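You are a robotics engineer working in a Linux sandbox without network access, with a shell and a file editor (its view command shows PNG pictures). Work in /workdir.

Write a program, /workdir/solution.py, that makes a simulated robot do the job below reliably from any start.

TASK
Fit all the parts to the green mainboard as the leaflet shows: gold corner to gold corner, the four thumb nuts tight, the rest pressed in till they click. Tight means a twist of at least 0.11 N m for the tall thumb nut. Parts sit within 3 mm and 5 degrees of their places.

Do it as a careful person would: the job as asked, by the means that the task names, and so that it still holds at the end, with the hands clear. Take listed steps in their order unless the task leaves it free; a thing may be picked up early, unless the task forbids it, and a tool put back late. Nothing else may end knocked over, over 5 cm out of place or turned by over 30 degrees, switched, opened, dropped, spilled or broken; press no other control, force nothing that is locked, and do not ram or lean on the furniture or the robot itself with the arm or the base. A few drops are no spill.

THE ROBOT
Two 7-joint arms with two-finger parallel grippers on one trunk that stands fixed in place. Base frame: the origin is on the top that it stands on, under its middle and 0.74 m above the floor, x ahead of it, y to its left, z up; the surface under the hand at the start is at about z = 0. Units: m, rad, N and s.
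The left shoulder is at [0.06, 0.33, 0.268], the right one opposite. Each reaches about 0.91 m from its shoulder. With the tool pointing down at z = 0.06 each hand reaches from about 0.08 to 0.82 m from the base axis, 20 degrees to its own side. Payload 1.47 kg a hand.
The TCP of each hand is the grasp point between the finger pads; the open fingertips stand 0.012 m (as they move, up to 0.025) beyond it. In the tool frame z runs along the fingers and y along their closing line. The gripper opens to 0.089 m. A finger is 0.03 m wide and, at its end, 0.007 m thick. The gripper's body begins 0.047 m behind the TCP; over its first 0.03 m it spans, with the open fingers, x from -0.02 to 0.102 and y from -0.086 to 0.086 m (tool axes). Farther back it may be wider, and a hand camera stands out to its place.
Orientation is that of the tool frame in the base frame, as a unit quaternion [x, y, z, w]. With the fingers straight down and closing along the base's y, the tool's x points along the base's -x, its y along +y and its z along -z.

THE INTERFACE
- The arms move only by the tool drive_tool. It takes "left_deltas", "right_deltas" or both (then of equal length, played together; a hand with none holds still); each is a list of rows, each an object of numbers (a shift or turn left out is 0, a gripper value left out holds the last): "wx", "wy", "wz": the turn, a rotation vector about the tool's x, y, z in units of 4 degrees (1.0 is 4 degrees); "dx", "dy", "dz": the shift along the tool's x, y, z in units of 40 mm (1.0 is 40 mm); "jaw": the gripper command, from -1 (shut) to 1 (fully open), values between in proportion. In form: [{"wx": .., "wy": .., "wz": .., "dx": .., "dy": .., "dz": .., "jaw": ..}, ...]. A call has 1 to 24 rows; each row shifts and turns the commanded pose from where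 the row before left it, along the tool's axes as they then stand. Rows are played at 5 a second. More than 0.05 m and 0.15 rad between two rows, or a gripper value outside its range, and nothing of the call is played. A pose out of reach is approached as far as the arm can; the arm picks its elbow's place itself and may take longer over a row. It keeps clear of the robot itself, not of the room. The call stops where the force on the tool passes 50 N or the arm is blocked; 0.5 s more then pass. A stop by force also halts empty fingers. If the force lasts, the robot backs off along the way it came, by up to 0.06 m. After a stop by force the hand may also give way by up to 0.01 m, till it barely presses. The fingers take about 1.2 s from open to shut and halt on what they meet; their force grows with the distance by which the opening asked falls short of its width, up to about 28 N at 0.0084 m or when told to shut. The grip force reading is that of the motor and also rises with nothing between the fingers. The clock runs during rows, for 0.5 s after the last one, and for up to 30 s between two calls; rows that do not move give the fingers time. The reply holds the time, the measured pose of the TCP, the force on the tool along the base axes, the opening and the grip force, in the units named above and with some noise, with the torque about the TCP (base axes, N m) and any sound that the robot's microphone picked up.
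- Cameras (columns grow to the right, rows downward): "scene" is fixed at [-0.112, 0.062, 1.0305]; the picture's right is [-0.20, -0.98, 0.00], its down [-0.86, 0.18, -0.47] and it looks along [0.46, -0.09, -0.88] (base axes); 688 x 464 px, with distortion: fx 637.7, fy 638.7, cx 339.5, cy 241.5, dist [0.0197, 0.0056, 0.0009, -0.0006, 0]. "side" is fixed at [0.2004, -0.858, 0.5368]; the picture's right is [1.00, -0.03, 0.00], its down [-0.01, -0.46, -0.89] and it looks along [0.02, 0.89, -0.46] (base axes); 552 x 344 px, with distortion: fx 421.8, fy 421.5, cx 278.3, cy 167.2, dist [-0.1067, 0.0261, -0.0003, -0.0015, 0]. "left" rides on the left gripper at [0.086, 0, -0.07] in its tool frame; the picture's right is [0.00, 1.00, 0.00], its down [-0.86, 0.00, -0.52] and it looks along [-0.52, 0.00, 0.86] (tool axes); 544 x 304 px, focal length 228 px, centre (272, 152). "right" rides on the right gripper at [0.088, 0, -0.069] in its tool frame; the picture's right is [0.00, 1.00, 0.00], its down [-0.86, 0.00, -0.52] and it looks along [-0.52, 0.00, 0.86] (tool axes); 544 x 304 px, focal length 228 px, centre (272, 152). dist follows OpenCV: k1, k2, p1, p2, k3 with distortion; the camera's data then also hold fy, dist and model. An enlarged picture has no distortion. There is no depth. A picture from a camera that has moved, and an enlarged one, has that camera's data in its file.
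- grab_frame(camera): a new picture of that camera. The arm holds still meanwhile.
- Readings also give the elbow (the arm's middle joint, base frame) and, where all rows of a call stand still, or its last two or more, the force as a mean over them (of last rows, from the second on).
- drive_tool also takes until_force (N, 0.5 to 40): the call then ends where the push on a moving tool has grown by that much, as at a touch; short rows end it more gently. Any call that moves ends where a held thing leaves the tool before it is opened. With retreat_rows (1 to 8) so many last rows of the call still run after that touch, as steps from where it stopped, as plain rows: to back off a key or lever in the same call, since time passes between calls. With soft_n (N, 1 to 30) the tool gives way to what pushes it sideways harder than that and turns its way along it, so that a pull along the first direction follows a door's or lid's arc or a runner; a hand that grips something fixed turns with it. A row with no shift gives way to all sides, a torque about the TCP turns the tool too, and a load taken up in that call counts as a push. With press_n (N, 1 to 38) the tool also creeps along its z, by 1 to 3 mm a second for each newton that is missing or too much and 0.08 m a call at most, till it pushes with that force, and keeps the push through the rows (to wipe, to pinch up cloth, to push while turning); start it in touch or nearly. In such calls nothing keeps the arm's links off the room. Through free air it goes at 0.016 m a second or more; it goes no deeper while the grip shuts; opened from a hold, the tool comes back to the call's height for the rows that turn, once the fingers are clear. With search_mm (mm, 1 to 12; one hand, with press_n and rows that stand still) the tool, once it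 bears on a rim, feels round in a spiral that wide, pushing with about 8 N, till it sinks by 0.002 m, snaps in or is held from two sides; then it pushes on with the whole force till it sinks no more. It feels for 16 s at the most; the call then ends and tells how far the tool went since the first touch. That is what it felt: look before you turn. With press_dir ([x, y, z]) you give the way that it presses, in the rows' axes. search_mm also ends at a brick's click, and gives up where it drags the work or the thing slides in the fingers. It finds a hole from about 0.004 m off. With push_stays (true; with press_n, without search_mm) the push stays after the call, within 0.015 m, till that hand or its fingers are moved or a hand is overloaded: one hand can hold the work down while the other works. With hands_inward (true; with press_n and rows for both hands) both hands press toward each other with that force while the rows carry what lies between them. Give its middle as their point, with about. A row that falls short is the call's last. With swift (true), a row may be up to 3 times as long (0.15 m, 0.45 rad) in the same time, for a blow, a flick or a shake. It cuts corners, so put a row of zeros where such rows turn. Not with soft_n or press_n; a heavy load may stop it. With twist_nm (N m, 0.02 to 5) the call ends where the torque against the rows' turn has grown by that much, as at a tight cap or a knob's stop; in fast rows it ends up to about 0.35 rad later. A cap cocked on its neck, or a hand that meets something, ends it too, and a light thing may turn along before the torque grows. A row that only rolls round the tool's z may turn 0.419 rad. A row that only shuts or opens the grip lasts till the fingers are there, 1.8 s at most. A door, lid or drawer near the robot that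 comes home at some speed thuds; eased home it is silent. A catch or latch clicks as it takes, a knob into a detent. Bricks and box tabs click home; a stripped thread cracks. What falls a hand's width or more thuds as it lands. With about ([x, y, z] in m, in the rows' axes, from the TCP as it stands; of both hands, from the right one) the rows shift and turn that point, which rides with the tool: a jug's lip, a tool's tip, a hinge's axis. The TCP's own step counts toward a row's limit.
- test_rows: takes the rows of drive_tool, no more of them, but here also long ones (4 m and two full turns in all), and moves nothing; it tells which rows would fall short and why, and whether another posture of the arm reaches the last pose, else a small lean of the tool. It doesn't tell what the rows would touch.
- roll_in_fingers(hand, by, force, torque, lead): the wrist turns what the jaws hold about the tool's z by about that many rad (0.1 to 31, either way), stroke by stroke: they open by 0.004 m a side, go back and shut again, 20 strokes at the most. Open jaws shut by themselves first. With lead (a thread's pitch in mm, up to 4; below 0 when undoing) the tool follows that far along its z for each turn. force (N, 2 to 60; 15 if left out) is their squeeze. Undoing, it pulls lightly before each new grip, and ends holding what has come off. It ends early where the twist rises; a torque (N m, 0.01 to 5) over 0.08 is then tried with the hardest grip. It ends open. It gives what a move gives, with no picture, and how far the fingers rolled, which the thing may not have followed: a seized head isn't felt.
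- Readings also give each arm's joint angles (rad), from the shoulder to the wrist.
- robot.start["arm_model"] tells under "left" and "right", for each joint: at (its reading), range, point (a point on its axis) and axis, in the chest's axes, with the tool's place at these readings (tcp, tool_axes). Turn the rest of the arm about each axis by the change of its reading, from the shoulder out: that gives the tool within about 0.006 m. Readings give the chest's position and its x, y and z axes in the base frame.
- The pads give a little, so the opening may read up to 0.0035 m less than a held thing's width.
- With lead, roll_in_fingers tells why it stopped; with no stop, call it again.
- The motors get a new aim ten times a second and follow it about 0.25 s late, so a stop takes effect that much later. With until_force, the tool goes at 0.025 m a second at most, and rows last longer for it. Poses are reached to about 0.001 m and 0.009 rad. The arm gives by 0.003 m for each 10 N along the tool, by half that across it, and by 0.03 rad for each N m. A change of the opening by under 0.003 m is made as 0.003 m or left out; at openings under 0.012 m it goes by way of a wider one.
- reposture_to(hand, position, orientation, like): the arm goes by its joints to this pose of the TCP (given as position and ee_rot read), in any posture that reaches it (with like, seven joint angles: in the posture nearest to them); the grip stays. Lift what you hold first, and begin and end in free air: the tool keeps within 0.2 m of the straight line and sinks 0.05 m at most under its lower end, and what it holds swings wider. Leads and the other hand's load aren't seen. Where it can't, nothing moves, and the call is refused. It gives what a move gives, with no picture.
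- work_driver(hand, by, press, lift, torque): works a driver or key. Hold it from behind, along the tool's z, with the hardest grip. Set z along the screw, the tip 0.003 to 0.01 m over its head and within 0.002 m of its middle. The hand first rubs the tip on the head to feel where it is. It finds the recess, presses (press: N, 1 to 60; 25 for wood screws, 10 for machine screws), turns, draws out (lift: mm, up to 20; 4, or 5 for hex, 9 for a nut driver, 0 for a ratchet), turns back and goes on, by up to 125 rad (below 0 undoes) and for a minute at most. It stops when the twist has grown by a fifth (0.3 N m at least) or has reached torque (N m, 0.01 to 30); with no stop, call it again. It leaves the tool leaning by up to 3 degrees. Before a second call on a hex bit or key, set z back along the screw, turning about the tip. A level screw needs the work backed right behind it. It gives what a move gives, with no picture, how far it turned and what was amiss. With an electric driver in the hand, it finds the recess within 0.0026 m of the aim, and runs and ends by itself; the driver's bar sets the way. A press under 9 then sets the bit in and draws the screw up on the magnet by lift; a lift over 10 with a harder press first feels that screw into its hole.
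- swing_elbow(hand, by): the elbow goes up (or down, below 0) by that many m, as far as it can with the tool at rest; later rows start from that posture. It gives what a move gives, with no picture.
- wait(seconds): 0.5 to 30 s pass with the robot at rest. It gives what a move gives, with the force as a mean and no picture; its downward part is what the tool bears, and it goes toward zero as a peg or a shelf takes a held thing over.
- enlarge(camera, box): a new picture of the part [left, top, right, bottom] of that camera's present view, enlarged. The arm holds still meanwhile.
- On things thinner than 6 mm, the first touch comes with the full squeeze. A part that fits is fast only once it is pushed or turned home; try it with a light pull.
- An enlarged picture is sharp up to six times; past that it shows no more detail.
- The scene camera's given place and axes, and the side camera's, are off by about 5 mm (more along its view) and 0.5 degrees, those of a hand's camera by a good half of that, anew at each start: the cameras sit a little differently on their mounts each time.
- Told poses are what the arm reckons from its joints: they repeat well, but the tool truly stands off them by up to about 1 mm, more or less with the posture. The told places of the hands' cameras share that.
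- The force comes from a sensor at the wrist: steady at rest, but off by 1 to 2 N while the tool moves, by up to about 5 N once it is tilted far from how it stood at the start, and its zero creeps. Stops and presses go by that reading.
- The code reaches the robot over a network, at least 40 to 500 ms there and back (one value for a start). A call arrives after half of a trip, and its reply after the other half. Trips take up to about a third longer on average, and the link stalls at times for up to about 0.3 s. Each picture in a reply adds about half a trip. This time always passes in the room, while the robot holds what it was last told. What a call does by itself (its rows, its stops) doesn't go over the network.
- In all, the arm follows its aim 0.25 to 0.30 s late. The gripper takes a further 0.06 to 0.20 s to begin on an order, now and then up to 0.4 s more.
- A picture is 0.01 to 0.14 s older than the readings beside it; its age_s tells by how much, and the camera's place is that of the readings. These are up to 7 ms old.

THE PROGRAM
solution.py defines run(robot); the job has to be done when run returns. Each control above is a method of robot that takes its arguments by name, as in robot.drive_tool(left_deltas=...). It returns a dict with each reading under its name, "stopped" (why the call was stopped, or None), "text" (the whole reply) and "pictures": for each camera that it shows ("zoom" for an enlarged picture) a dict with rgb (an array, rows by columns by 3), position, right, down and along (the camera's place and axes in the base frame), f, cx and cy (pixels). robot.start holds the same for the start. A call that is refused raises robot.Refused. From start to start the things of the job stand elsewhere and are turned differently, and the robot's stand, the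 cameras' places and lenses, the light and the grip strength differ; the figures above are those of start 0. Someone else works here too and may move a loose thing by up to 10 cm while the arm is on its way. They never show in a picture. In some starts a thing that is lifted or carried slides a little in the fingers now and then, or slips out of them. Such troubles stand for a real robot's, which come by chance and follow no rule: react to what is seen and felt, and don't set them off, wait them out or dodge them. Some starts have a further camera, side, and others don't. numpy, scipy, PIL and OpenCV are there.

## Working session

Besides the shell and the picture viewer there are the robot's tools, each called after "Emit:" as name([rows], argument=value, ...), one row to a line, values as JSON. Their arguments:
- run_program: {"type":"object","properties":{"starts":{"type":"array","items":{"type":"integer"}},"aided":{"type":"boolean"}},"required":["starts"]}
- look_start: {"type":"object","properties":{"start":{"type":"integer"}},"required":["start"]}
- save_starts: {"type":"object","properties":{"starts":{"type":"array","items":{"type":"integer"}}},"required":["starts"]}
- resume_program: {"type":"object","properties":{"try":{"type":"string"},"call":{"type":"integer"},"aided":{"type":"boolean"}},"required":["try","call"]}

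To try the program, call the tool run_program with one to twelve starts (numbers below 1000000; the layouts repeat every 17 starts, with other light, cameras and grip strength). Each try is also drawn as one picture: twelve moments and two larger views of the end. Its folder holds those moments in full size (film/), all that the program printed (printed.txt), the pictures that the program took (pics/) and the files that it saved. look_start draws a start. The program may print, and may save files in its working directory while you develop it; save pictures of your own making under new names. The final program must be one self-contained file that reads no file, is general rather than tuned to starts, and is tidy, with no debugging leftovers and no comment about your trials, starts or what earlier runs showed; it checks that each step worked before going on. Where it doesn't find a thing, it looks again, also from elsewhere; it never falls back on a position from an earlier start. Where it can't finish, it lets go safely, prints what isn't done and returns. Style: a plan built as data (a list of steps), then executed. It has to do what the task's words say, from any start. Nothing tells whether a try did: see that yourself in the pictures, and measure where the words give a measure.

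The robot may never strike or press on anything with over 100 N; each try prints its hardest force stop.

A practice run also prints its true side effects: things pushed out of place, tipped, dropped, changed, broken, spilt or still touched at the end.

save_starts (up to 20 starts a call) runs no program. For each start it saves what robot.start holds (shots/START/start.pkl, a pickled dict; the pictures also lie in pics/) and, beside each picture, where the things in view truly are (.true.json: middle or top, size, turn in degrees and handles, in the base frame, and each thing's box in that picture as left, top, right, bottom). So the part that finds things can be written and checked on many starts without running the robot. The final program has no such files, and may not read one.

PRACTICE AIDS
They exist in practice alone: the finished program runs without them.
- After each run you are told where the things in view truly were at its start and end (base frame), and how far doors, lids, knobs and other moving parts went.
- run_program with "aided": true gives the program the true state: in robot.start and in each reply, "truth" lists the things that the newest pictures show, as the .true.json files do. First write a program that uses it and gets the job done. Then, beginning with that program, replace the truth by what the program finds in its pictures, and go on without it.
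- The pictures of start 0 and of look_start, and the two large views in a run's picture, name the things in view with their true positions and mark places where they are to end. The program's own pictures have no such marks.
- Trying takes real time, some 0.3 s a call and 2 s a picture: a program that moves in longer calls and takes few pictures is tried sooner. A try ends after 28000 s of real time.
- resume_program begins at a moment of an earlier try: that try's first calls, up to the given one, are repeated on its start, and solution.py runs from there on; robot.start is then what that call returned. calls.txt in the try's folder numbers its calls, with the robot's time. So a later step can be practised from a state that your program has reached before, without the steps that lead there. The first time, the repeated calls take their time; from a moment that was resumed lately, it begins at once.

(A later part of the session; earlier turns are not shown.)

```bash
cd /workdir; cat src/20_arm.py; cat build.py; cat go.sh
```

```text
# ---------------------------------------------------------------------------
# The arms and grippers
# ---------------------------------------------------------------------------

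SIDES = ("left", "right")
SHOULDER = {"left": np.array([60.0, 330, 268]), "right": np.array([60.0, -330, 268])}
JOINT_SIGN = {"left": np.array([-1.0, 1, -1, -1, -1, 1, -1]),
              "right": np.array([1.0, 1, 1, -1, 1, 1, 1])}
JOINT_ZERO = np.array([0, 0, 0, np.pi, 0, 0, 0])
JOINT_LOW = np.array([-3.054, -0.92, -3.054, -0.052, -3.054, -1.658, -3.054])
JOINT_HIGH = np.array([3.054, 2.059, 3.054, 3.159, 3.054, 3.106, 3.054])
LINKS = ((0, 0, 0), (0, -1, 0), (0, 1, 293), (52.5, 1, 0), (77.5, 1, 342.5), (0, 1, 0),
         (76, -1, 246.8))
TWISTS = {k: turn(X, 90 * k) for k in (-1, 0, 1)}

# Spheres round the right arm: link, centre in that link's frame, radius. The left is its mirror image.
ARM_BALLS = np.array([
    (1, 0, 0, 0, 68), (1, 0, 0, 68, 60), (1, 0, -80, 60, 62), (2, 0, 0, -145, 60),
    (2, 5, 0, -72, 62), (3, 0, 0, -25, 58), (3, 0, 0, 60, 58), (3, 35, -55, 70, 58),
    (3, 70, -110, 35, 58), (3, 77, -170, 0, 52), (4, 0, 42, -118, 50), (4, 0, 66, -50, 52),
    (5, 0, 0, 38, 50), (5, 0, 0, -38, 50), (5, 76, 5, 0, 54), (5, 76, 60, 0, 46)], float)
BALL_LINKS, BALL_RADII = ARM_BALLS[:, 0].astype(int), ARM_BALLS[:, 4]
BALL_CENTRES = {"right": ARM_BALLS[:, 1:4],
                "left": ARM_BALLS[:, 1:4] * np.where(BALL_LINKS[:, None] % 2, [1, 1, -1], [1, -1, 1])}
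UPPER_ARM, FOREARM, WRIST = slice(0, 5), slice(3, None), slice(12, None)

# The robot's standing parts: the swivel of its post, and the two columns.
TRUNK = Shape(
    [rod(0, 0, 98, 0, 40), block(0, 0, 76, 76, 40, 92), box(-120, 72, -29, 29, 90, 120)]
    + [rod(60, y, diameter, 0, top) for y in (-330, 330)
       for diameter, top in ((128, 14), (106, 190))])

# The robot keeps its tools out of this room round its standing parts.
KEEP_OUT = Shape([rod(0, 0, 144, 0, 110), box(-160, 20, -22, 22, 118, 700)]
                 + [rod(60, y, 154, 0, 215) for y in (-330, 330)])

# The hand camera in the tool's frame, as its maker gives it.
LENS = pose(np.array([[0, 1, 0], [-0.8566, 0, -0.516], [-0.516, 0, 0.8566]]).T, (87, 0, -70))
FULL_OPENING = 89.0
PAD_HALF = 16.0


def tip(width):
    """How far the fingertips stand beyond the TCP at this opening."""
    return np.sqrt(55 ** 2 - (width / 2 - 9) ** 2) - 30


@lru_cache(None)
def _fingers(width):
    w, t = width / 2, tip(width)
    finger = [(PAD_HALF, w, w + 7, t - 41, t), (8, w + 7, w + 13.5, t - 56, t - 8),
              (14, w + 6, w + 30, t - 66, t - 43), (14, w + 20, w + 50, t - 82, t - 56)]
    return Shape([box(-x, x, *sorted((s * y0, s * y1)), z0, z1)
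                  for x, y0, y1, z0, z1 in finger for s in (-1, 1)])


@lru_cache(None)
def _gripper(width):
    return Shape(_fingers(width).solids + [
        box(-27, 27, -51, 51, -75, -46), box(-36, 36, -51, 51, -150, -75),
        box(-56, -33, -17, 17, -120, -80), box(75, 108, -15, 15, -98, -65),
        box(35, 85, -7, 7, -128, -92), rod(0, 0, 78, -190, -150)])


def fingers(width):
    """The shape of the two fingers in the tool's frame."""
    return _fingers(round(float(np.clip(width, 0, FULL_OPENING)) * 2) / 2)


def gripper(width):
    """The whole gripper's shape in the tool's frame."""
    return _gripper(round(float(np.clip(width, 0, FULL_OPENING)) * 2) / 2)


def link_poses(side, joints):
    """The frames of the seven links; the last is the tool's."""
    angles = np.asarray(joints) * JOINT_SIGN[side] + JOINT_ZERO
    T, frames = pose(None, SHOULDER[side]), []
    for i, (a, twist, d) in enumerate(LINKS):
        M = np.zeros(angles.shape[:-1] + (4, 4))
        M[..., 0, 0] = M[..., 1, 1] = np.cos(angles[..., i])
        M[..., 1, 0] = np.sin(angles[..., i])
        M[..., 0, 1] = -M[..., 1, 0]
        M[..., 2:, 2:] = [[1, d], [0, 1]]
        T = T @ TWISTS[twist] @ shift(a) @ M
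        frames.append(T)
    return np.stack(frames, -3)


def postures(side, T, last=np.linspace(-2.9, 2.9, 90), margin=0.15):
    """Sets of joint angles that bring the tool to T, for these angles of the last joint."""
    R = T[:3, :3]
    (_, _, upper), (a3, _, _), (a4, _, fore), _, (a6, _, tool) = LINKS[2:]
    c7 = last * JOINT_SIGN[side][6]
    s, c = np.sin(c7)[:, None], np.cos(c7)[:, None]
    x6, z6 = c * R[:, 0] - s * R[:, 1], -s * R[:, 0] - c * R[:, 1]
    v = T[:3, 3] - tool * R[:, 2] - a6 * x6 - SHOULDER[side]
    l1, l2 = np.hypot(upper, a3), np.hypot(a4, fore)
    found = []
    with np.errstate(invalid="ignore"):
        c4 = (np.arctan2(a3 * fore + upper * a4, a3 * a4 - upper * fore)
              - np.arccos((dot(v, v) - l1 ** 2 - l2 ** 2) / (2 * l1 * l2)))
        s4, k4 = np.sin(c4)[:, None], np.cos(c4)[:, None]
        across, along = a4 + a3 * k4 + upper * s4, fore + a3 * s4 - upper * k4
        flat = v - dot(v, z6)[:, None] * z6
        share = along / np.linalg.norm(flat, axis=1, keepdims=True)
        for wrist in (1, -1):
            z5 = share * unit(flat) + wrist * np.sqrt(1 - share ** 2) * np.cross(z6, unit(flat))
            x4 = (v - along * z5) / across
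            z4 = np.cross(z5, x4)
            x3, z3 = k4 * x4 + s4 * z5, s4 * x4 - k4 * z5
            c5 = np.arctan2(dot(z6, x4), -dot(z6, z4))
            x5 = np.cos(c5)[:, None] * x4 + np.sin(c5)[:, None] * z4
            c6 = np.arctan2(dot(x6, z5), dot(x6, x5))
            for g in (1, -1):
                found.append(np.stack([
                    np.arctan2(g * z3[:, 1], g * z3[:, 0]), g * np.arccos(z3[:, 2]),
                    np.arctan2(g * np.cross(z3, x3)[:, 2], -g * x3[:, 2]), c4, c5, c6, c7], 1))
        q = (np.vstack(found) - JOINT_ZERO) * JOINT_SIGN[side]
        return q[((q > JOINT_LOW + margin) & (q < JOINT_HIGH - margin)).all(1)]


def strain(joints):
    """How awkward each posture is: near a limit, twisted, stretched or with the wrist straight."""
    room = np.minimum(joints - JOINT_LOW, JOINT_HIGH - joints)
    q = np.moveaxis(joints, -1, 0)
    return (4 * (np.maximum(0.55 - room, 0) ** 2).sum(-1) + 0.25 * q[2] ** 2 + 0.06 * q[4] ** 2
            + 0.02 * q[6] ** 2 + 2.5 * np.clip(0.45 - q[5], 0, 1) + 1.5 * np.maximum(0.9 - q[3], 0)
            + np.maximum(np.abs(q[1]) - 0.7, 0) + np.maximum(np.abs(q[0]) - 1.9, 0))
"""build.py [final] [extra dev files...]"""
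import sys,glob,re
args=sys.argv[1:]; final='final' in args
parts=[open(f).read() for f in sorted(glob.glob('/workdir/src/*.py'))]
if final:
    s='\n\n'.join(parts); s=''.join(l for l in s.splitlines(True) if not l.rstrip().endswith('# DEV'))
else:
    s='\n\n'.join(parts[:2]+[open('/workdir/dev/devlog.py').read()]+parts[2:]+[open(f).read() for f in args])
open('/workdir/solution.py','w').write(s); compile(s,'solution.py','exec'); print(len(s.splitlines()),'lines')
#!/bin/bash
# go.sh STEPS [RESUME file] [extra dev files]
cd /workdir; echo "TRIES=${TRIES:-3}; STEPS=$1; RESUME='${2:+/workdir/$2}'" > dev/opt.py; shift; shift; python build.py dev/opt.py dev/main.py "$@"
```

```bash
cd /workdir; cat src/50_hands.py
```

```text
# ---------------------------------------------------------------------------
# What is known of the bench, and moving the hands over it
# ---------------------------------------------------------------------------

CLEARANCE = 14.0
FLOOR = 40.0
STANDOFF = 55.0
FULL_EFFORT = 250
NO_TOOL = np.zeros((0, 4))
WAITING_PLACES = ((340, 420, 380, 20, 0), (190, 600, 400, 65, 0), (40, 640, 400, 95, 0),
                  (330, 400, 600, 15, 45))
WAITING_POSTURE = {"left": (-0.2, -0.6, -0.1, 2.1, 0, 1.6, 0), "right": (-0.5, -0.6, 0.1, 2.1, 0, 1.6, 0)}
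JOINT_WEIGHTS = np.array([1.0, 1.0, 0.7, 0.7, 0.35, 0.35, 0.2])


class Setback(Exception):
    """Something did not go as planned, and the step has to be taken up afresh."""


@dataclass(eq=False)
class Part:
    """A part on the bench or in a hand.

    It has a step while it is at that step's socket; it is astray if it would not go home there.
    Misses and moves count how often it could not be taken, and how often it was put down.
    """
    kind: Kind
    pose: np.ndarray
    step: Step = None
    fast: bool = False
    astray: bool = False
    misses: int = 0
    moves: int = 0

    @property
    def centre(self):
        return apply(self.pose, self.kind.shape.centre)


class Bench:
    """The robot's last readings, and the things that have been seen on the bench."""

    def __init__(self, robot):
        self.robot, self.reply = robot, robot.start
        self.cameras = robot.start["pictures"]
        self.board = self.overview = None
        self.camera_error = np.eye(4)
        self.fixtures = [(TRUNK, np.eye(4))]
        self.parts, self.mirages, self.traces = [], [], []
        self.hands = [Hand(self, side) for side in SIDES]
        self.rng = np.random.default_rng(0)

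    def call(self, control, **arguments):
        CALLS[0] += 1  # DEV
        try:
            reply = getattr(self.robot, control)(**arguments)
        except self.robot.Refused as refusal:
            raise Setback(f"the robot refused {control}: {refusal}") from None
        self.reply = {**self.reply, **reply}
        for hand in self.hands:
            if hand.held:
                hand.held.pose = hand.pose @ hand.hold
        self.listen([line for line in reply["text"].splitlines() if line.startswith("heard")])
        return reply

    def listen(self, sounds):
        """A click tells that the part at the fingers has gone home, a pop that it has come out."""
        tips = np.array([apply(hand.pose, tip(hand.width) * Z) for hand in self.hands])
        for sound in re.findall("snap|click|pop", " ".join(sounds))[-1:]:
            parts = [p for p in self.parts if sound == "pop" or p.step and not p.fast]
            if parts:
                part = min(parts, key=lambda p: p.kind.body.distance(apply(inverse(p.pose), tips)).min())
                if part.step is None or part.step.fastening in ("click", "press"):
                    part.fast = sound != "pop"

    def furnish(self, board, leaflet):
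        self.board = board
        self.fixtures = [(TRUNK, np.eye(4)), leaflet] + [
            (shape, board) for shape in (BOARD, TRAY, MAT, PEDESTAL, HOLDERS, NEIGHBOURS, WALLS)]

    def things(self, but=()):
        return self.fixtures + [(p.kind.body, p.pose) for p in self.parts if p not in but]

    def obstacles(self, but=()):
        return self.things(but) + [(KEEP_OUT, np.eye(4))]

    def loose(self, kind=None):
        return [p for p in self.parts if p.step is None and kind in (None, p.kind)]

    def placed(self, step):
        """The part that is at this step's socket, or None."""
        return next((p for p in self.parts if p.step is step), None)

    def missing(self, kind):
        return sum(s.kind is kind for s in PLAN) - sum(p.kind is kind for p in self.parts)

    def lose(self, part, mirage=False):
        """Forget the part, but for the place at which to look for it first, or not to see it again."""
        self.parts.remove(part)
        self.traces.append((part.kind, part.centre))
        self.mirages += [(part.kind, part.centre)] * mirage

    def fooled(self, kind, point):
        """Whether something at this point has been taken for a part of this kind before."""
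        return any(k is kind and length((point - p)[:2]) < 15 for k, p in self.mirages)

    def level(self, point):
        """The height on which a thing would lie at this point."""
        x, y, _ = apply(inverse(self.board), point)
        return max((z for shape, z in ((MAT, 12), (TRAY, PCB_TOP), (PEDESTAL, 22))
                    if shape.distance(np.array([x, y, 10])) <= 0), default=0)


def moved_balls(T, shape):
    return np.c_[apply(T, shape.balls[:, :3]), shape.balls[:, 3]]


def apart(centres, radii, other_centres, other_radii):
    """For each set of spheres, its least distance from the other spheres."""
    squares = (dot(centres, centres)[..., None] + dot(other_centres, other_centres)[..., None, :]
               - 2 * centres @ other_centres.swapaxes(-1, -2))
    return (np.sqrt(np.abs(squares)) - radii[:, None] - other_radii).min((-1, -2))


def shortened(way, passable):
    """The few postures of the way that it takes to get from its start to its end, or None."""
    route = []
    while len(way) > 1:
        ahead = next((k for k in range(len(way) - 1, 0, -1) if passable(way[0], way[k])), None)
        if ahead is None:
            return None
        way = way[ahead:]
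        route.append(way[0])
    return route


class Hand:
    """One arm with its gripper and camera.

    Its aim is the pose that it was last told; its trail are the postures that it came by.
    """

    def __init__(self, bench, side):
        self.bench, self.side = bench, side
        self.bias = np.zeros(3)
        self.camera_error = np.eye(4)
        self.held, self.hold, self.span, self.setbacks = None, None, 0.0, 0
        self.aim, self.trail, self.refused = self.pose, [], []

    def reading(self, name):
        return np.array(self.bench.reply[f"{self.side}_{name}"], float)

    @property
    def other(self):
        return self.bench.hands[1 - SIDES.index(self.side)]

    @property
    def pose(self):
        return pose(Rotation.from_quat(self.reading("ee_rot")).as_matrix(),
                    1000 * self.reading("position") + self.bias)

    @property
    def joints(self):
        return self.reading("joint angles")

    @property
    def width(self):
        return 1000 * float(self.reading("grip_width"))

    @property
    def tool_balls(self):
        """Spheres round the gripper and what it holds, in the tool's frame."""
        rows = gripper(self.width).balls
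        return np.vstack([rows, moved_balls(self.hold, self.held.kind.body)]) if self.held else rows

    @property
    def shoulder(self):
        """The spheres round that part of the arm which is in the way even as it waits."""
        return tuple(column[:3] for column in self.balls(WAITING_POSTURE[self.side], NO_TOOL))

    def balls(self, joints, tool=None):
        """Centres and radii of spheres round the arm and its tool."""
        tool = self.tool_balls if tool is None else tool
        frames = link_poses(self.side, joints)
        links = frames[..., BALL_LINKS, :3, :]
        centres = (links[..., :3] @ BALL_CENTRES[self.side][..., None])[..., 0] + links[..., 3]
        ends = tool[:, :3] @ frames[..., 6, :3, :3].swapaxes(-1, -2) + frames[..., 6, None, :3, 3]
        return np.concatenate([centres, ends], -2), np.r_[BALL_RADII, tool[:, 3]]

    def balls_at(self, *postures):
        """The spheres for all of these postures together."""
        return tuple(np.concatenate(column) for column in zip(*map(self.balls, postures)))

    def screens(self):
        """The shapes with which the arm and its gripper can stand in a camera's way."""
        links = Shape([rod(x, y, 1.7 * r, z - 0.8 * r, z + 0.8 * r)
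                       for (x, y, z), r in zip(*self.balls(self.joints, NO_TOOL))])
        return [(links, np.eye(4)), (gripper(self.width), self.pose)]

    def clearance(self, joints, tool=None, partner=None, floor=0.0):
        """How much room each posture leaves; partner is the other arm's spheres."""
        centres, radii = self.balls(joints, tool)
        points, size = centres[:, FOREARM], radii[FOREARM]
        room = np.minimum(nearness(points, self.bench.obstacles([self.held]), size + 2 * CLEARANCE),
                          points[..., 2] - floor)
        return np.minimum.reduce([
            (room - size).min(1), apart(centres, radii, *(partner or self.other.balls(self.other.joints))),
            apart(centres[:, WRIST], radii[WRIST], centres[:, UPPER_ARM], radii[UPPER_ARM])])

    def posture(self, T, near=None, tool=None, partner=None, room=CLEARANCE / 2):
        """The best free posture that puts the tool at T, and its cost; None if there is none."""
        start, pull = (self.joints, 0.04) if near is None else (near, 6.0)

        def rated(*last):
            q = postures(self.side, shift(*-self.bias) @ T, *last)
            return q, (strain(q) + pull * (((q - start) * JOINT_WEIGHTS) ** 2).sum(1)
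                       + sum(3.0 * (np.abs(q - goal).max(1) < 0.3) for goal in self.refused))

        q, cost = rated()
        if near is not None and len(q):
            finer, costs = rated(q[cost.argmin(), 6] + np.arange(-12, 13) * 0.005)
            q, cost = np.vstack([q, finer[costs.argmin()]]), np.r_[cost, costs.min()]
        best = np.argsort(cost)[:30:2] if near is None else np.argsort(cost)[:4]
        if not len(best):
            return None
        free = self.clearance(q[best], tool, partner)
        cost = np.where(free > room, cost[best] + np.maximum(1.5 * CLEARANCE - free, 0) / 20, np.inf)
        return (q[best[cost.argmin()]], cost.min()) if cost.min() < 8 else None

    def gate(self, T, joints, way, tool=None, partner=None):
        """The nearest pose from T along the way at which the tool is in free air, and its posture."""
        for reach in range(0, 101, 20):
            P = shift(*reach * way) @ T
            found = self.posture(P, joints, tool, partner, room=5)
            if found:
                return P, found[0]
        return None

    def waypoints(self, start, goal, partner):
        """Postures by which a route might lead, the likeliest first."""
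        yield from (q for q in self.trail if np.abs(q - start).max() > 0.1)
        for q in (start, goal):
            T = shift(*self.bias) @ link_poses(self.side, q)[6]
            for way in (Z, -T[:3, 2], unit(Z - X), unit(Z + 2 * X)):
                found = [q]
                for far in (40, 100, 170, 240):
                    found = found and self.posture(shift(*far * way) @ T, found[0], partner=partner)
                    yield from found[:1] if found else ()
            for share in (0.4, 1.0):
                yield np.r_[q[:4] + share * (WAITING_POSTURE[self.side][:4] - q[:4]), q[4:]]
        rng = self.bench.rng
        blends = start + np.clip(rng.uniform(-0.3, 1.3, (120, 1)), 0, 1) * (goal - start)
        yield from np.clip(blends + rng.normal(0, 0.35, (120, 7)) - 0.2 * np.eye(7)[1],
                           JOINT_LOW + 0.15, JOINT_HIGH - 0.15)

    def creep(self, joints, room):
        """Postures that lead in small steps from this one toward the waiting one, round what is near."""
        way = [joints]
        for _ in range(60):
            near = way[-1] + self.bench.rng.normal(0, 0.035, (60, 7)) / JOINT_WEIGHTS
            near = np.clip(near, JOINT_LOW + 0.15, JOINT_HIGH - 0.15)
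            to_go = length((near - WAITING_POSTURE[self.side]) * JOINT_WEIGHTS)
            way.append(near[(to_go + np.maximum(CLEARANCE + 3 - room(near), 0)).argmin()])
        return way[::2]

    def route(self, goal, effort=FULL_EFFORT, partner=None):
        """Postures that lead clear of everything from the present one to the goal, or None."""
        start = self.joints
        ends = link_poses(self.side, np.array([start, goal]))[:, 6]
        lowest = min((centres[:, 2] - radii).min() for centres, radii in map(self.balls, (start, goal)))
        floor = np.clip(lowest - CLEARANCE, 0, FLOOR)
        room = partial(self.clearance, partner=partner, floor=floor)
        slack = room(np.array([start, goal])) - 1

        def passable(a, b):
            way = np.linspace(a, b, 4 + int(45 * np.abs((b - a) * JOINT_WEIGHTS).sum()))
            tool = link_poses(self.side, way)[:, 6]
            gone = np.linalg.norm(tool[:, None, :3, 3] - ends[:, :3, 3], axis=-1)
            needed = np.minimum(CLEARANCE, (slack + 0.12 * gone).min(1))
            return (room(way) > needed).all()

        if slack[1] < 0:
            return None
        if passable(start, goal):
            return [goal]
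        if not effort:
            return None
        nodes = np.vstack([start, goal, *self.waypoints(start, goal, partner)])
        nodes = np.vstack([nodes[:2], nodes[2:][room(nodes[2:]) > CLEARANCE][:60]])
        lengths = np.linalg.norm((nodes[:, None] - nodes) * JOINT_WEIGHTS, axis=-1) + 0.3
        lengths[0, 1] = lengths[1, 0] = 0
        checked = set()
        for _ in range(effort):
            before = dijkstra(lengths, indices=1, return_predecessors=True)[1]
            path = [0]
            while before[path[-1]] >= 0:
                path.append(before[path[-1]])
            if len(path) == 1:
                break
            for edge in zip(path, path[1:]):
                if edge not in checked and not passable(*nodes[list(edge)]):
                    lengths[edge] = lengths[edge[::-1]] = 0
                    break
                checked.add(edge)
            else:
                return list(nodes[path[1:]])
        if effort < FULL_EFFORT:
            return None
        return shortened(self.creep(start, room) + self.creep(goal, room)[::-1], passable)

    def swing(self, goal, T=None, halvings=2):
        """Go straight by the joints, in stretches that keep the tool near its line."""
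        way = np.linspace(self.joints, goal, 15)
        tool = link_poses(self.side, way)[:, 6]
        p = tool[:, :3, 3]
        told = tool[-1] if T is None else shift(*-self.bias) @ T
        reply = None
        if (length(p - np.linspace(p[0], p[-1], 15)).max() < 110 and np.abs(goal - way[0])[:6].max() < 1.7
                and p[:, 2].min() > min(p[0, 2], p[-1, 2]) - 25):
            try:
                reply = self.bench.call(
                    "reposture_to", hand=self.side, position=(told[:3, 3] / 1000).tolist(),
                    orientation=Rotation.from_matrix(told[:3, :3]).as_quat().tolist(), like=goal.tolist())
            except Setback:
                say('REFUSED', self.side, halvings, way[0].round(3).tolist(), goal.round(3).tolist(), 'other', self.other.joints.round(3).tolist())  # DEV
                halvings -= 1
                if halvings < 0:
                    self.refused.append(goal)
                    raise
        if reply is None:
            self.swing(way[7], None, halvings)
            return self.swing(goal, T, halvings)
        self.settle(reply, shift(*self.bias) @ told)
        if np.abs(self.joints - goal).max() > 0.15: say('OFF GOAL', (self.joints - goal).round(2))  # DEV
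        if reply["stopped"]:
            raise Setback(f"the {self.side} arm was stopped: {reply['stopped']}")
        if length(self.balls(self.joints)[0] - self.balls(goal)[0]).max() > 90:
            self.refused.append(goal)
            raise Setback(f"the {self.side} arm has taken another posture than planned")

    def travel(self, T, route):
        """Go through free air along the route, which ends at the pose T."""
        self.trail = [self.joints, *route, *self.trail][:8]
        for q in route[:-1]:
            self.swing(q)
        self.swing(route[-1], T)

    def settle(self, reply, aim):
        """Note where a move has left the hand, and whether it still has its load."""
        stopped = reply["stopped"] or ""
        self.aim = self.pose if stopped and "row's line" not in stopped else aim
        log(self, reply, aim)  # DEV
        if self.held and ("left the tool" in stopped or self.width < 0.5 * self.span):
            part, self.held = self.held, None
            if part.step is None:
                self.bench.lose(part)
            raise Setback(f"the {part.kind.name} slipped out of the fingers")

    def slide(self, T, step=12.0, rest=2, **options):
        """Move the tool along a straight line to T."""
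        twist = rotvec(self.aim[:3, :3].T @ T[:3, :3])
        way = T[:3, 3] - self.aim[:3, 3]
        count = max(min(np.linalg.norm(way) / step, 24 - rest), np.linalg.norm(twist) / 0.05, 1)
        count = min(int(np.ceil(count)), 24 - rest)
        rows, R = [], self.aim[:3, :3]
        for _ in range(count):
            values = np.r_[R.T @ way / 40, np.degrees(twist) / 4] / count
            rows.append(dict(zip(("dx", "dy", "dz", "wx", "wy", "wz"), values.tolist())))
            R = R @ Rotation.from_rotvec(twist / count).as_matrix()
        reply = self.bench.call("drive_tool", **{f"{self.side}_deltas": rows + [{}] * rest}, **options)
        if reply["stopped"]:
            gone = unit(way) * (unit(way) @ (self.pose - self.aim)[:3, 3])
            T = self.pose if length(twist) > 0.03 else shift(*gone) @ self.aim
        self.settle(reply, T)

    def set_opening(self, width):
        jaw = float(np.clip(2 * width / FULL_OPENING - 1, -1, 1))
        self.settle(self.bench.call("drive_tool", **{f"{self.side}_deltas": [{"jaw": jaw}]}), self.aim)

    def enter(self, T, joints, way):
        """Travel to the nearest free pose along the way from T; an idle other arm makes room."""
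        other = self.other
        gate = self.gate(T, joints, way, partner=None if other.held else other.shoulder)
        for place in (0, 1, 3) if gate else ():
            if not other.held:
                with suppress(Setback):
                    other.stand_by(self.balls_at(joints, gate[1]), place)
            route = self.clearance(joints[None], NO_TOOL)[0] > 0 and self.route(gate[1])
            if route:
                return self.travel(gate[0], route)
        self.refused.append(joints)
        raise Setback(f"no room for the {self.side} hand to come near")

    def advance(self, T, **options):
        """Slide to T, ready to stop at a touch; tell whether the tool got there."""
        if distance(self.aim, T) > 0.1 or angle_between(self.aim, T) > 0.1:
            self.slide(T, **{"step": 4.0, "until_force": 7.0, **options})
        return distance(self.pose, T) < 3

    def adjust(self, T, **options):
        """Advance to where a new look at a held part calls for; a great turn needs a new plan."""
        if angle_between(self.aim, T) > 10:
            raise Setback("the part has turned in the fingers")
        return self.advance(T, **options)

    def withdraw(self, least, way=None):
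        """Back off along the way or the fingers, at least so far, into free air."""
        way = -self.pose[:3, 2] if way is None else way
        T = shift(*least * way) @ self.aim
        self.slide((self.gate(T, self.joints, way) or (T,))[0], step=8.0, rest=0)

    def let_go(self, opening):
        self.held = None
        self.set_opening(opening)
        self.withdraw(STANDOFF)

    def stand_by(self, partner=None, first=0, insist=True):
        """Take the arm out of the way, to its own side; if need be, an idle other arm goes first."""
        s = 1 if self.side == "left" else -1
        for x, y, z, yaw, pitch in WAITING_PLACES[first:]:
            T = shift(x, s * y, z) @ turn(Z, s * yaw) @ turn(Y, -pitch) @ turn(X, 180)
            found = self.posture(T, partner=partner, room=CLEARANCE)
            if found and np.abs(self.joints - found[0]).max() < 0.15:
                return
            route = found and self.route(found[0])
            if route:
                return self.travel(T, route)
        if insist and not self.other.held:
            self.other.stand_by(insist=False)
            return self.stand_by(partner, first, False)
        raise Setback(f"no free way for the {self.side} arm to a place where it can wait")
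```

```bash
cd /workdir; cat src/70_grasps.py
```

```text
# ---------------------------------------------------------------------------
# Choosing how to hold a part
# ---------------------------------------------------------------------------

MOST_LEAN = {"lay": 16, "press": 16, "click": 46, "screw": 46}
HAND_OVER_COST, MOVING_COST = 3.0, 8.5


@dataclass(eq=False)
class Approach:
    """Grasps that share one attitude R of the tool, in the part's frame.

    The part takes up the span between the jaws; if they come askew it may turn and give way
    down to the least width. For each grasp there is the TCP's place, the cost of its weakness,
    and how far off the part's upright axis the pads bear.
    """
    R: np.ndarray
    span: float
    least: float
    places: np.ndarray
    costs: np.ndarray
    levers: np.ndarray

    @property
    def askew(self):
        return self.span > self.least + 0.01

    @property
    def likeliest(self):
        return pose(self.R, self.places[self.costs.argmin()])

    def feelers(self, width, which):
        """For each of these grasps, the points of the fingers that are likeliest to meet something."""
        return self.places[which, None] + finger_points(width) @ self.R.T


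@dataclass
class Grasp:
    """G is the tool's pose in the part's frame.

    For each of the sites that it was chosen for, it has the arm's posture and the opening
    with which the jaws come or go.
    """
    cost: float
    hand: Hand
    approach: Approach
    G: np.ndarray
    sites: list
    joints: list
    openings: list

    @property
    def span(self):
        return self.approach.span


def lean(R):
    """The angle of the tool's z from straight down."""
    return np.degrees(np.arccos(np.clip(-R[2, 2], -1, 1)))


def opening_for(span, margin):
    return float(np.clip(span + 2 * margin, 12.4, FULL_OPENING))


@lru_cache(None)
def finger_points(width):
    w, t = width / 2, tip(width)
    return np.vstack([lattice(np.linspace(-PAD_HALF, PAD_HALF, 5), [-w - 7, -w, w, w + 7], [t]),
                      lattice([-PAD_HALF, PAD_HALF], [-w - 3.5, w + 3.5], t - np.array([8, 18, 30, 41])),
                      lattice([-8, 8], [-w - 13.5, w + 13.5], [t - 8])])


def flat_approaches(kind, solid, axis, skew):
    """The approaches to one pair of faces of a solid, from all round, turned by the skew."""
    grip = Shape([solid])
    plane, half = np.delete(np.eye(3), axis, 0), np.delete(grip.half[0], axis)
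    edge, across = (half < 1) | [grip.round[0], False], np.eye(3)[axis] * grip.half[0]
    face = lattice(*([0.0] if is_edge else np.linspace(-h, h, 21) for h, is_edge in zip(half, edge)))
    inside = np.where(edge, 99, half - np.abs(face)).min(1)
    steps = np.clip(half / 5, 1.0, 6.0)
    tips = lattice(*(s * np.arange(-((h + 17) // s), (h + 17) // s + 1) for h, s in zip(half, steps)))
    y = skew[:, axis]
    span, face = 2 * np.abs(y) @ grip.half[0], grip.mid[0] + face @ plane
    tips, t = grip.mid[0] + tips @ plane @ skew.T, tip(span)
    pads = lattice(np.linspace(-1, 1, 6) * (PAD_HALF + 1.5), [-span / 2 - 1, span / 2 + 1],
                   t + 1.5 - np.r_[0:30:2.5, 30:70:7])
    for angle in np.radians(np.arange(0, 360, 15)):
        z = skew @ (np.cos(angle) * plane[0] + np.sin(angle) * plane[1])
        R = np.stack([np.cross(y, z), y, z], 1)
        depth, aside = ((tips @ e)[:, None] - face @ e for e in (z, R[:, 0]))
        within = np.minimum(np.minimum(depth, 41 - depth) - abs(across @ z),
                            PAD_HALF - np.abs(aside) - abs(across @ R[:, 0]))
        bite = 2 * np.minimum(within, inside).max(1)
        keep = np.flatnonzero((bite > 2.9) & (depth.max(1) < t + 40))
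        keep = keep[kind.body.nearness((tips[keep] - t * z)[:, None] + pads @ R.T, 1.0).min(1) > 0.9]
        share = (within[keep] > 0) / (within[keep] > 0).sum(1, keepdims=True)
        middle = share @ face
        spread = np.sqrt(np.abs(share @ dot(face, face) - dot(middle, middle))) + 1
        costs = ((5.5 / bite[keep]) ** 2 + np.abs(dot(share, aside[keep])) / 40 + dot(share, depth[keep]) / 20
                 + kind.mass * length(middle - kind.body.centre) / spread)
        if len(keep):
            yield Approach(R, span, grip.extent[axis], tips[keep] - t * z, costs, length(middle[:, :2]))


@lru_cache(None)
def approaches(kind, askew=0):
    """All the ways to hold a part of this kind, with the jaws square or so many degrees askew."""
    found = []
    for rank, (solid, axis) in enumerate(kind.grips):
        spins = [rotation(Z, a) for a in range(0, 180 if solid[7] else 1, 15)]
        axes = [e for e in np.delete(np.eye(3), axis, 0) if not (solid[7] and e[2])]
        skews = [rotation(e, a) for e in axes for a in (-askew, askew)] if askew else [np.eye(3)]
        flat = [a for skew in skews for a in flat_approaches(kind, solid, axis, skew)]
        for a, S in itertools.product(flat, spins):
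            spun = replace(a, places=(a.places @ S.T).astype(np.float32), costs=a.costs + 0.15 * rank)
            found += [replace(spun, R=S @ a.R @ rotation(Z, flip)) for flip in (0, 180)]
    return found


def crowding(fixed, loose=3.0):
    """The cost of passing at these gaps by things that are fixed and by things that can yield."""
    cost = 0.25 * np.maximum(2.5 - fixed, 0) ** 2 + 0.2 * np.maximum(3 - loose, 0) ** 2
    return np.where((fixed > 0.2) & (loose > -4), cost + 3 * np.maximum(1 - fixed, 0), np.inf)


class Site:
    """A pose T of a part, and what it costs to have the fingers round the part there."""

    def __init__(self, bench, parts, T, margins, arms):
        self.parts, self.T, self.margins, self.arms, self.estimates = parts, T, margins, arms, {}
        self.fixed = bench.obstacles(parts + bench.loose())
        self.loose = [(p.kind.body, p.pose) for p in bench.loose() if p not in parts]

    def reach(self, hand, G, opening):
        """The hand's posture for the grasp G and its cost, if it can come there."""
        T, partner = self.T @ G, hand.other.shoulder
        found = hand.posture(T, tool=NO_TOOL, partner=partner)
        hover = T @ shift(z=-STANDOFF)
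        if found and hand.gate(hover, found[0], -T[:3, 2], gripper(opening).balls, partner):
            return found[0], found[1] / 2
        return None, np.inf

    def arm(self, hand, approach):
        """About what the hand's posture costs for any of the approach's grasps."""
        key = (hand, *(self.T[:3, :3] @ approach.R + 0.00123).round(2).ravel())
        if key not in self.arms:
            opening = opening_for(approach.span, self.margins[0])
            self.arms[key] = self.reach(hand, approach.likeliest, opening)[1]
        return self.arms[key]

    def rough(self, approach, which=slice(None)):
        """A quick estimate of the cost for each of these grasps of the approach."""
        if approach not in self.estimates:
            up = self.T[2, :3]
            lowest = (gripper(approach.span).wire @ (up @ approach.R)).min()
            self.estimates[approach] = costs = crowding(self.T[2, 3] + approach.places @ up + lowest)
            above = np.isfinite(costs)
            if above.any():
                opening = opening_for(approach.span, self.margins[-1])
                points = apply(self.T, approach.feelers(opening, above))
                costs[above] += crowding(*(nearness(points, things, 3.0).min(1)
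                                           for things in (self.fixed, self.loose)))
        return self.estimates[approach][which]

    def cost(self, width, T):
        fixed = gap(gripper(width), T, self.fixed)
        return float(crowding(fixed, gap(gripper(width), T, self.loose) if fixed > 0 else 0))

    def exact(self, G, span):
        """The cost of the grasp G with the opening that suits it best, and that opening."""
        T, best = self.T @ G, (np.inf, 0.0)
        shut = self.cost(span, T)
        for rank, margin in enumerate(self.margins):
            opening, cost, tightness = opening_for(span, margin), shut, 0.4 * rank ** 2
            for back in (0, 15, 40):
                if cost + tightness < best[0]:
                    cost = max(cost, self.cost(opening, T @ shift(z=-back)))
            best = min(best, (cost + tightness, opening))
        return best


class Sharing:
    """What it costs to have the fingers round a part that the other hand holds too, by G."""

    def __init__(self, G, span):
        self.G, self.span = G, span

    def reach(self, hand, G, opening):
        return None, 0.0

    def arm(self, hand, approach):
        """The cost of the two grippers' bodies being close."""
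        body = gripper(20).balls[:, 2] < -60
        own, other = (moved_balls(T, gripper(20))[body] for T in (approach.likeliest, self.G))
        room = apart(own[:, :3], own[:, 3], other[:, :3], other[:, 3])
        return max(30 - room, 0) / 20 if room > 0 else np.inf

    def rough(self, approach, which):
        gaps = (nearness(approach.feelers(approach.span + own, which),
                         [(fingers(self.span + 10 - own), self.G)], 4.0).min(1) for own in (0, 10))
        return crowding(np.minimum(*gaps) - 1)

    def exact(self, G, span):
        least, holds = 4.0, ((G, span), (self.G, self.span))
        for back, ((A, a), (B, b)) in itertools.product((0, 20), (holds, holds[::-1])):
            if least > 1:
                least = gap(gripper(opening_for(a, 5)), A @ shift(z=-back), [(gripper(b), B)], least)
        return float(crowding(least - 1)), opening_for(span, 5)


def grasping(hand, approach, costs, sites):
    """The option of using one of the approach's grasps at all of these sites."""
    for site in sites:
        yield costs.min()
        costs = costs + site.arm(hand, approach)
        yield costs.min()
        which = np.flatnonzero(costs < costs.min() + 6)
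        which = which[::1 + len(which) // 150] if isinstance(site, Sharing) else which
        before, costs = costs, np.full(len(costs), np.inf)
        costs[which] = before[which] + site.rough(approach, which)

    def in_full(i):
        G, cost, openings = pose(approach.R, approach.places[i]), costs[i], []
        for site in sites:
            yield cost
            extra, opening = site.exact(G, approach.span)
            cost, openings = cost + extra, openings + [opening]
        yield cost
        joints, efforts = zip(*(site.reach(hand, G, opening) for site, opening in zip(sites, openings)))
        if sum(efforts) < np.inf:
            yield Grasp(cost, hand, approach, G, sites, joints, openings)

    yield from best_first(in_full(i) for i in np.argsort(costs)[:6])


def seats(bench, step):
    """The poses in which the part is in its place."""
    ways = step.kind.symmetry or 12
    return [bench.board @ shift(*step.seat) @ turn(Z, 360 * k / ways) for k in range(ways)]


def seat_sites(bench, parts, step):
    arms = {}
    return [Site(bench, parts, T, (4.5, 2.5), arms) for T in seats(bench, step)]


def seating_costs(approach, step, leeway=0):
    """What each of the approach's grasps costs for putting the part into its socket.

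    Under a push, a part tips easily if the jaws close along its plug.
    """
    angle = lean(approach.R)
    tipping = 3 * abs(approach.R[:, 1] @ step.kind.blade) * (step.fastening == "click")
    return approach.costs + approach.levers / 12 + tipping + (
        (angle / 30) ** 2 if angle < MOST_LEAN[step.fastening] + leeway else np.inf)


def upright_grasps(hand, step, sites):
    """For each depth, the best upright grasps with which the hand can seat the part, and their costs."""
    for a in approaches(step.kind):
        if lean(a.R) < 1:
            site = min(sites, key=lambda s: s.arm(hand, a))
            costs = seating_costs(a, step) + site.rough(a) + site.arm(hand, a)
            depths = a.places[:, 2].round(1)
            for depth in np.unique(depths[costs < costs.min() + 2])[::-2]:
                i = np.where(depths == depth, costs, np.inf).argmin()
                yield costs[i], Sharing(pose(a.R, a.places[i]), a.span)


def plan_pick(bench, parts, step):
    """The best grasp for picking one of the parts up, so that one hand or the other can seat it.

    Failing that, it is a grasp with which to move the part to a better place.
    The more has gone wrong with a part, the more chance has a say, so that it is not just repeated.
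    """
    sites = [Site(bench, [part], part.pose, (6.0, 3.5, 2.0), {}) for part in parts]
    sockets = seat_sites(bench, parts, step)
    moving_cost = MOVING_COST + 3 * max(part.moves for part in parts)
    takers = lru_cache(None)(lambda hand: list(upright_grasps(hand.other, step, sockets)))

    def passing(hand, site, a, costs):
        yield costs.min()
        yield from best_first(grasping(hand, a, costs + cost, [site, sharing])
                              for cost, sharing in takers(hand)
                              if abs(a.R[:, 1] @ sharing.G[:3, 1]) % 0.999 < 0.01)

    def picking(site, a):
        troubles = site.parts[0].misses + site.parts[0].moves
        base = 0.8 * (lean(site.T[:3, :3] @ a.R) / 45) ** 2 + troubles * (0.2 + 0.8 * bench.rng.random())
        direct, indirect, moving = (base + costs for costs in (
            seating_costs(a, step), a.costs + HAND_OVER_COST, a.costs + moving_cost))
        cheapest = moving if a.askew else np.minimum(direct, indirect)
        yield cheapest.min()
        yield (cheapest + site.rough(a)).min()
        options = [grasping(hand, a, moving, [site]) for hand in bench.hands]
        for hand in bench.hands * (not a.askew):
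            options += [grasping(hand, a, direct, [site, socket]) for socket in sockets]
            options += [passing(hand, site, a, indirect)]
        yield from best_first(options)

    def coming(askew):
        extra = askew / 20
        yield (moving_cost + extra) * (askew > 0)
        yield from best_first(picking(site, replace(a, costs=a.costs + extra))
                              for site in sites for a in approaches(step.kind, askew)
                              if lean(site.T[:3, :3] @ a.R) < 76)

    return choose(map(coming, (0, 12, 24, 36)), moving_cost + 15 + 8 * min(p.misses for p in parts))


def plan_seating(hand, step):
    """How the hand can seat its part as it holds it now, if it can."""
    G = inverse(hand.hold)
    held = Approach(G[:3, :3], hand.span, hand.span, G[None, :3, 3], np.zeros(1), np.zeros(1))
    return choose(grasping(hand, held, seating_costs(held, step, 8), [site])
                  for site in seat_sites(hand.bench, [hand.held], step))


def plan_taking(giver, step):
    """The best grasp with which the other hand can take the part over and seat it."""
    sharing, sites = Sharing(inverse(giver.hold), giver.span), seat_sites(giver.bench, [giver.held], step)
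    return choose(grasping(giver.other, a, seating_costs(a, step), [sharing, site])
                  for a in approaches(step.kind) if lean(a.R) < MOST_LEAN[step.fastening] for site in sites)
```

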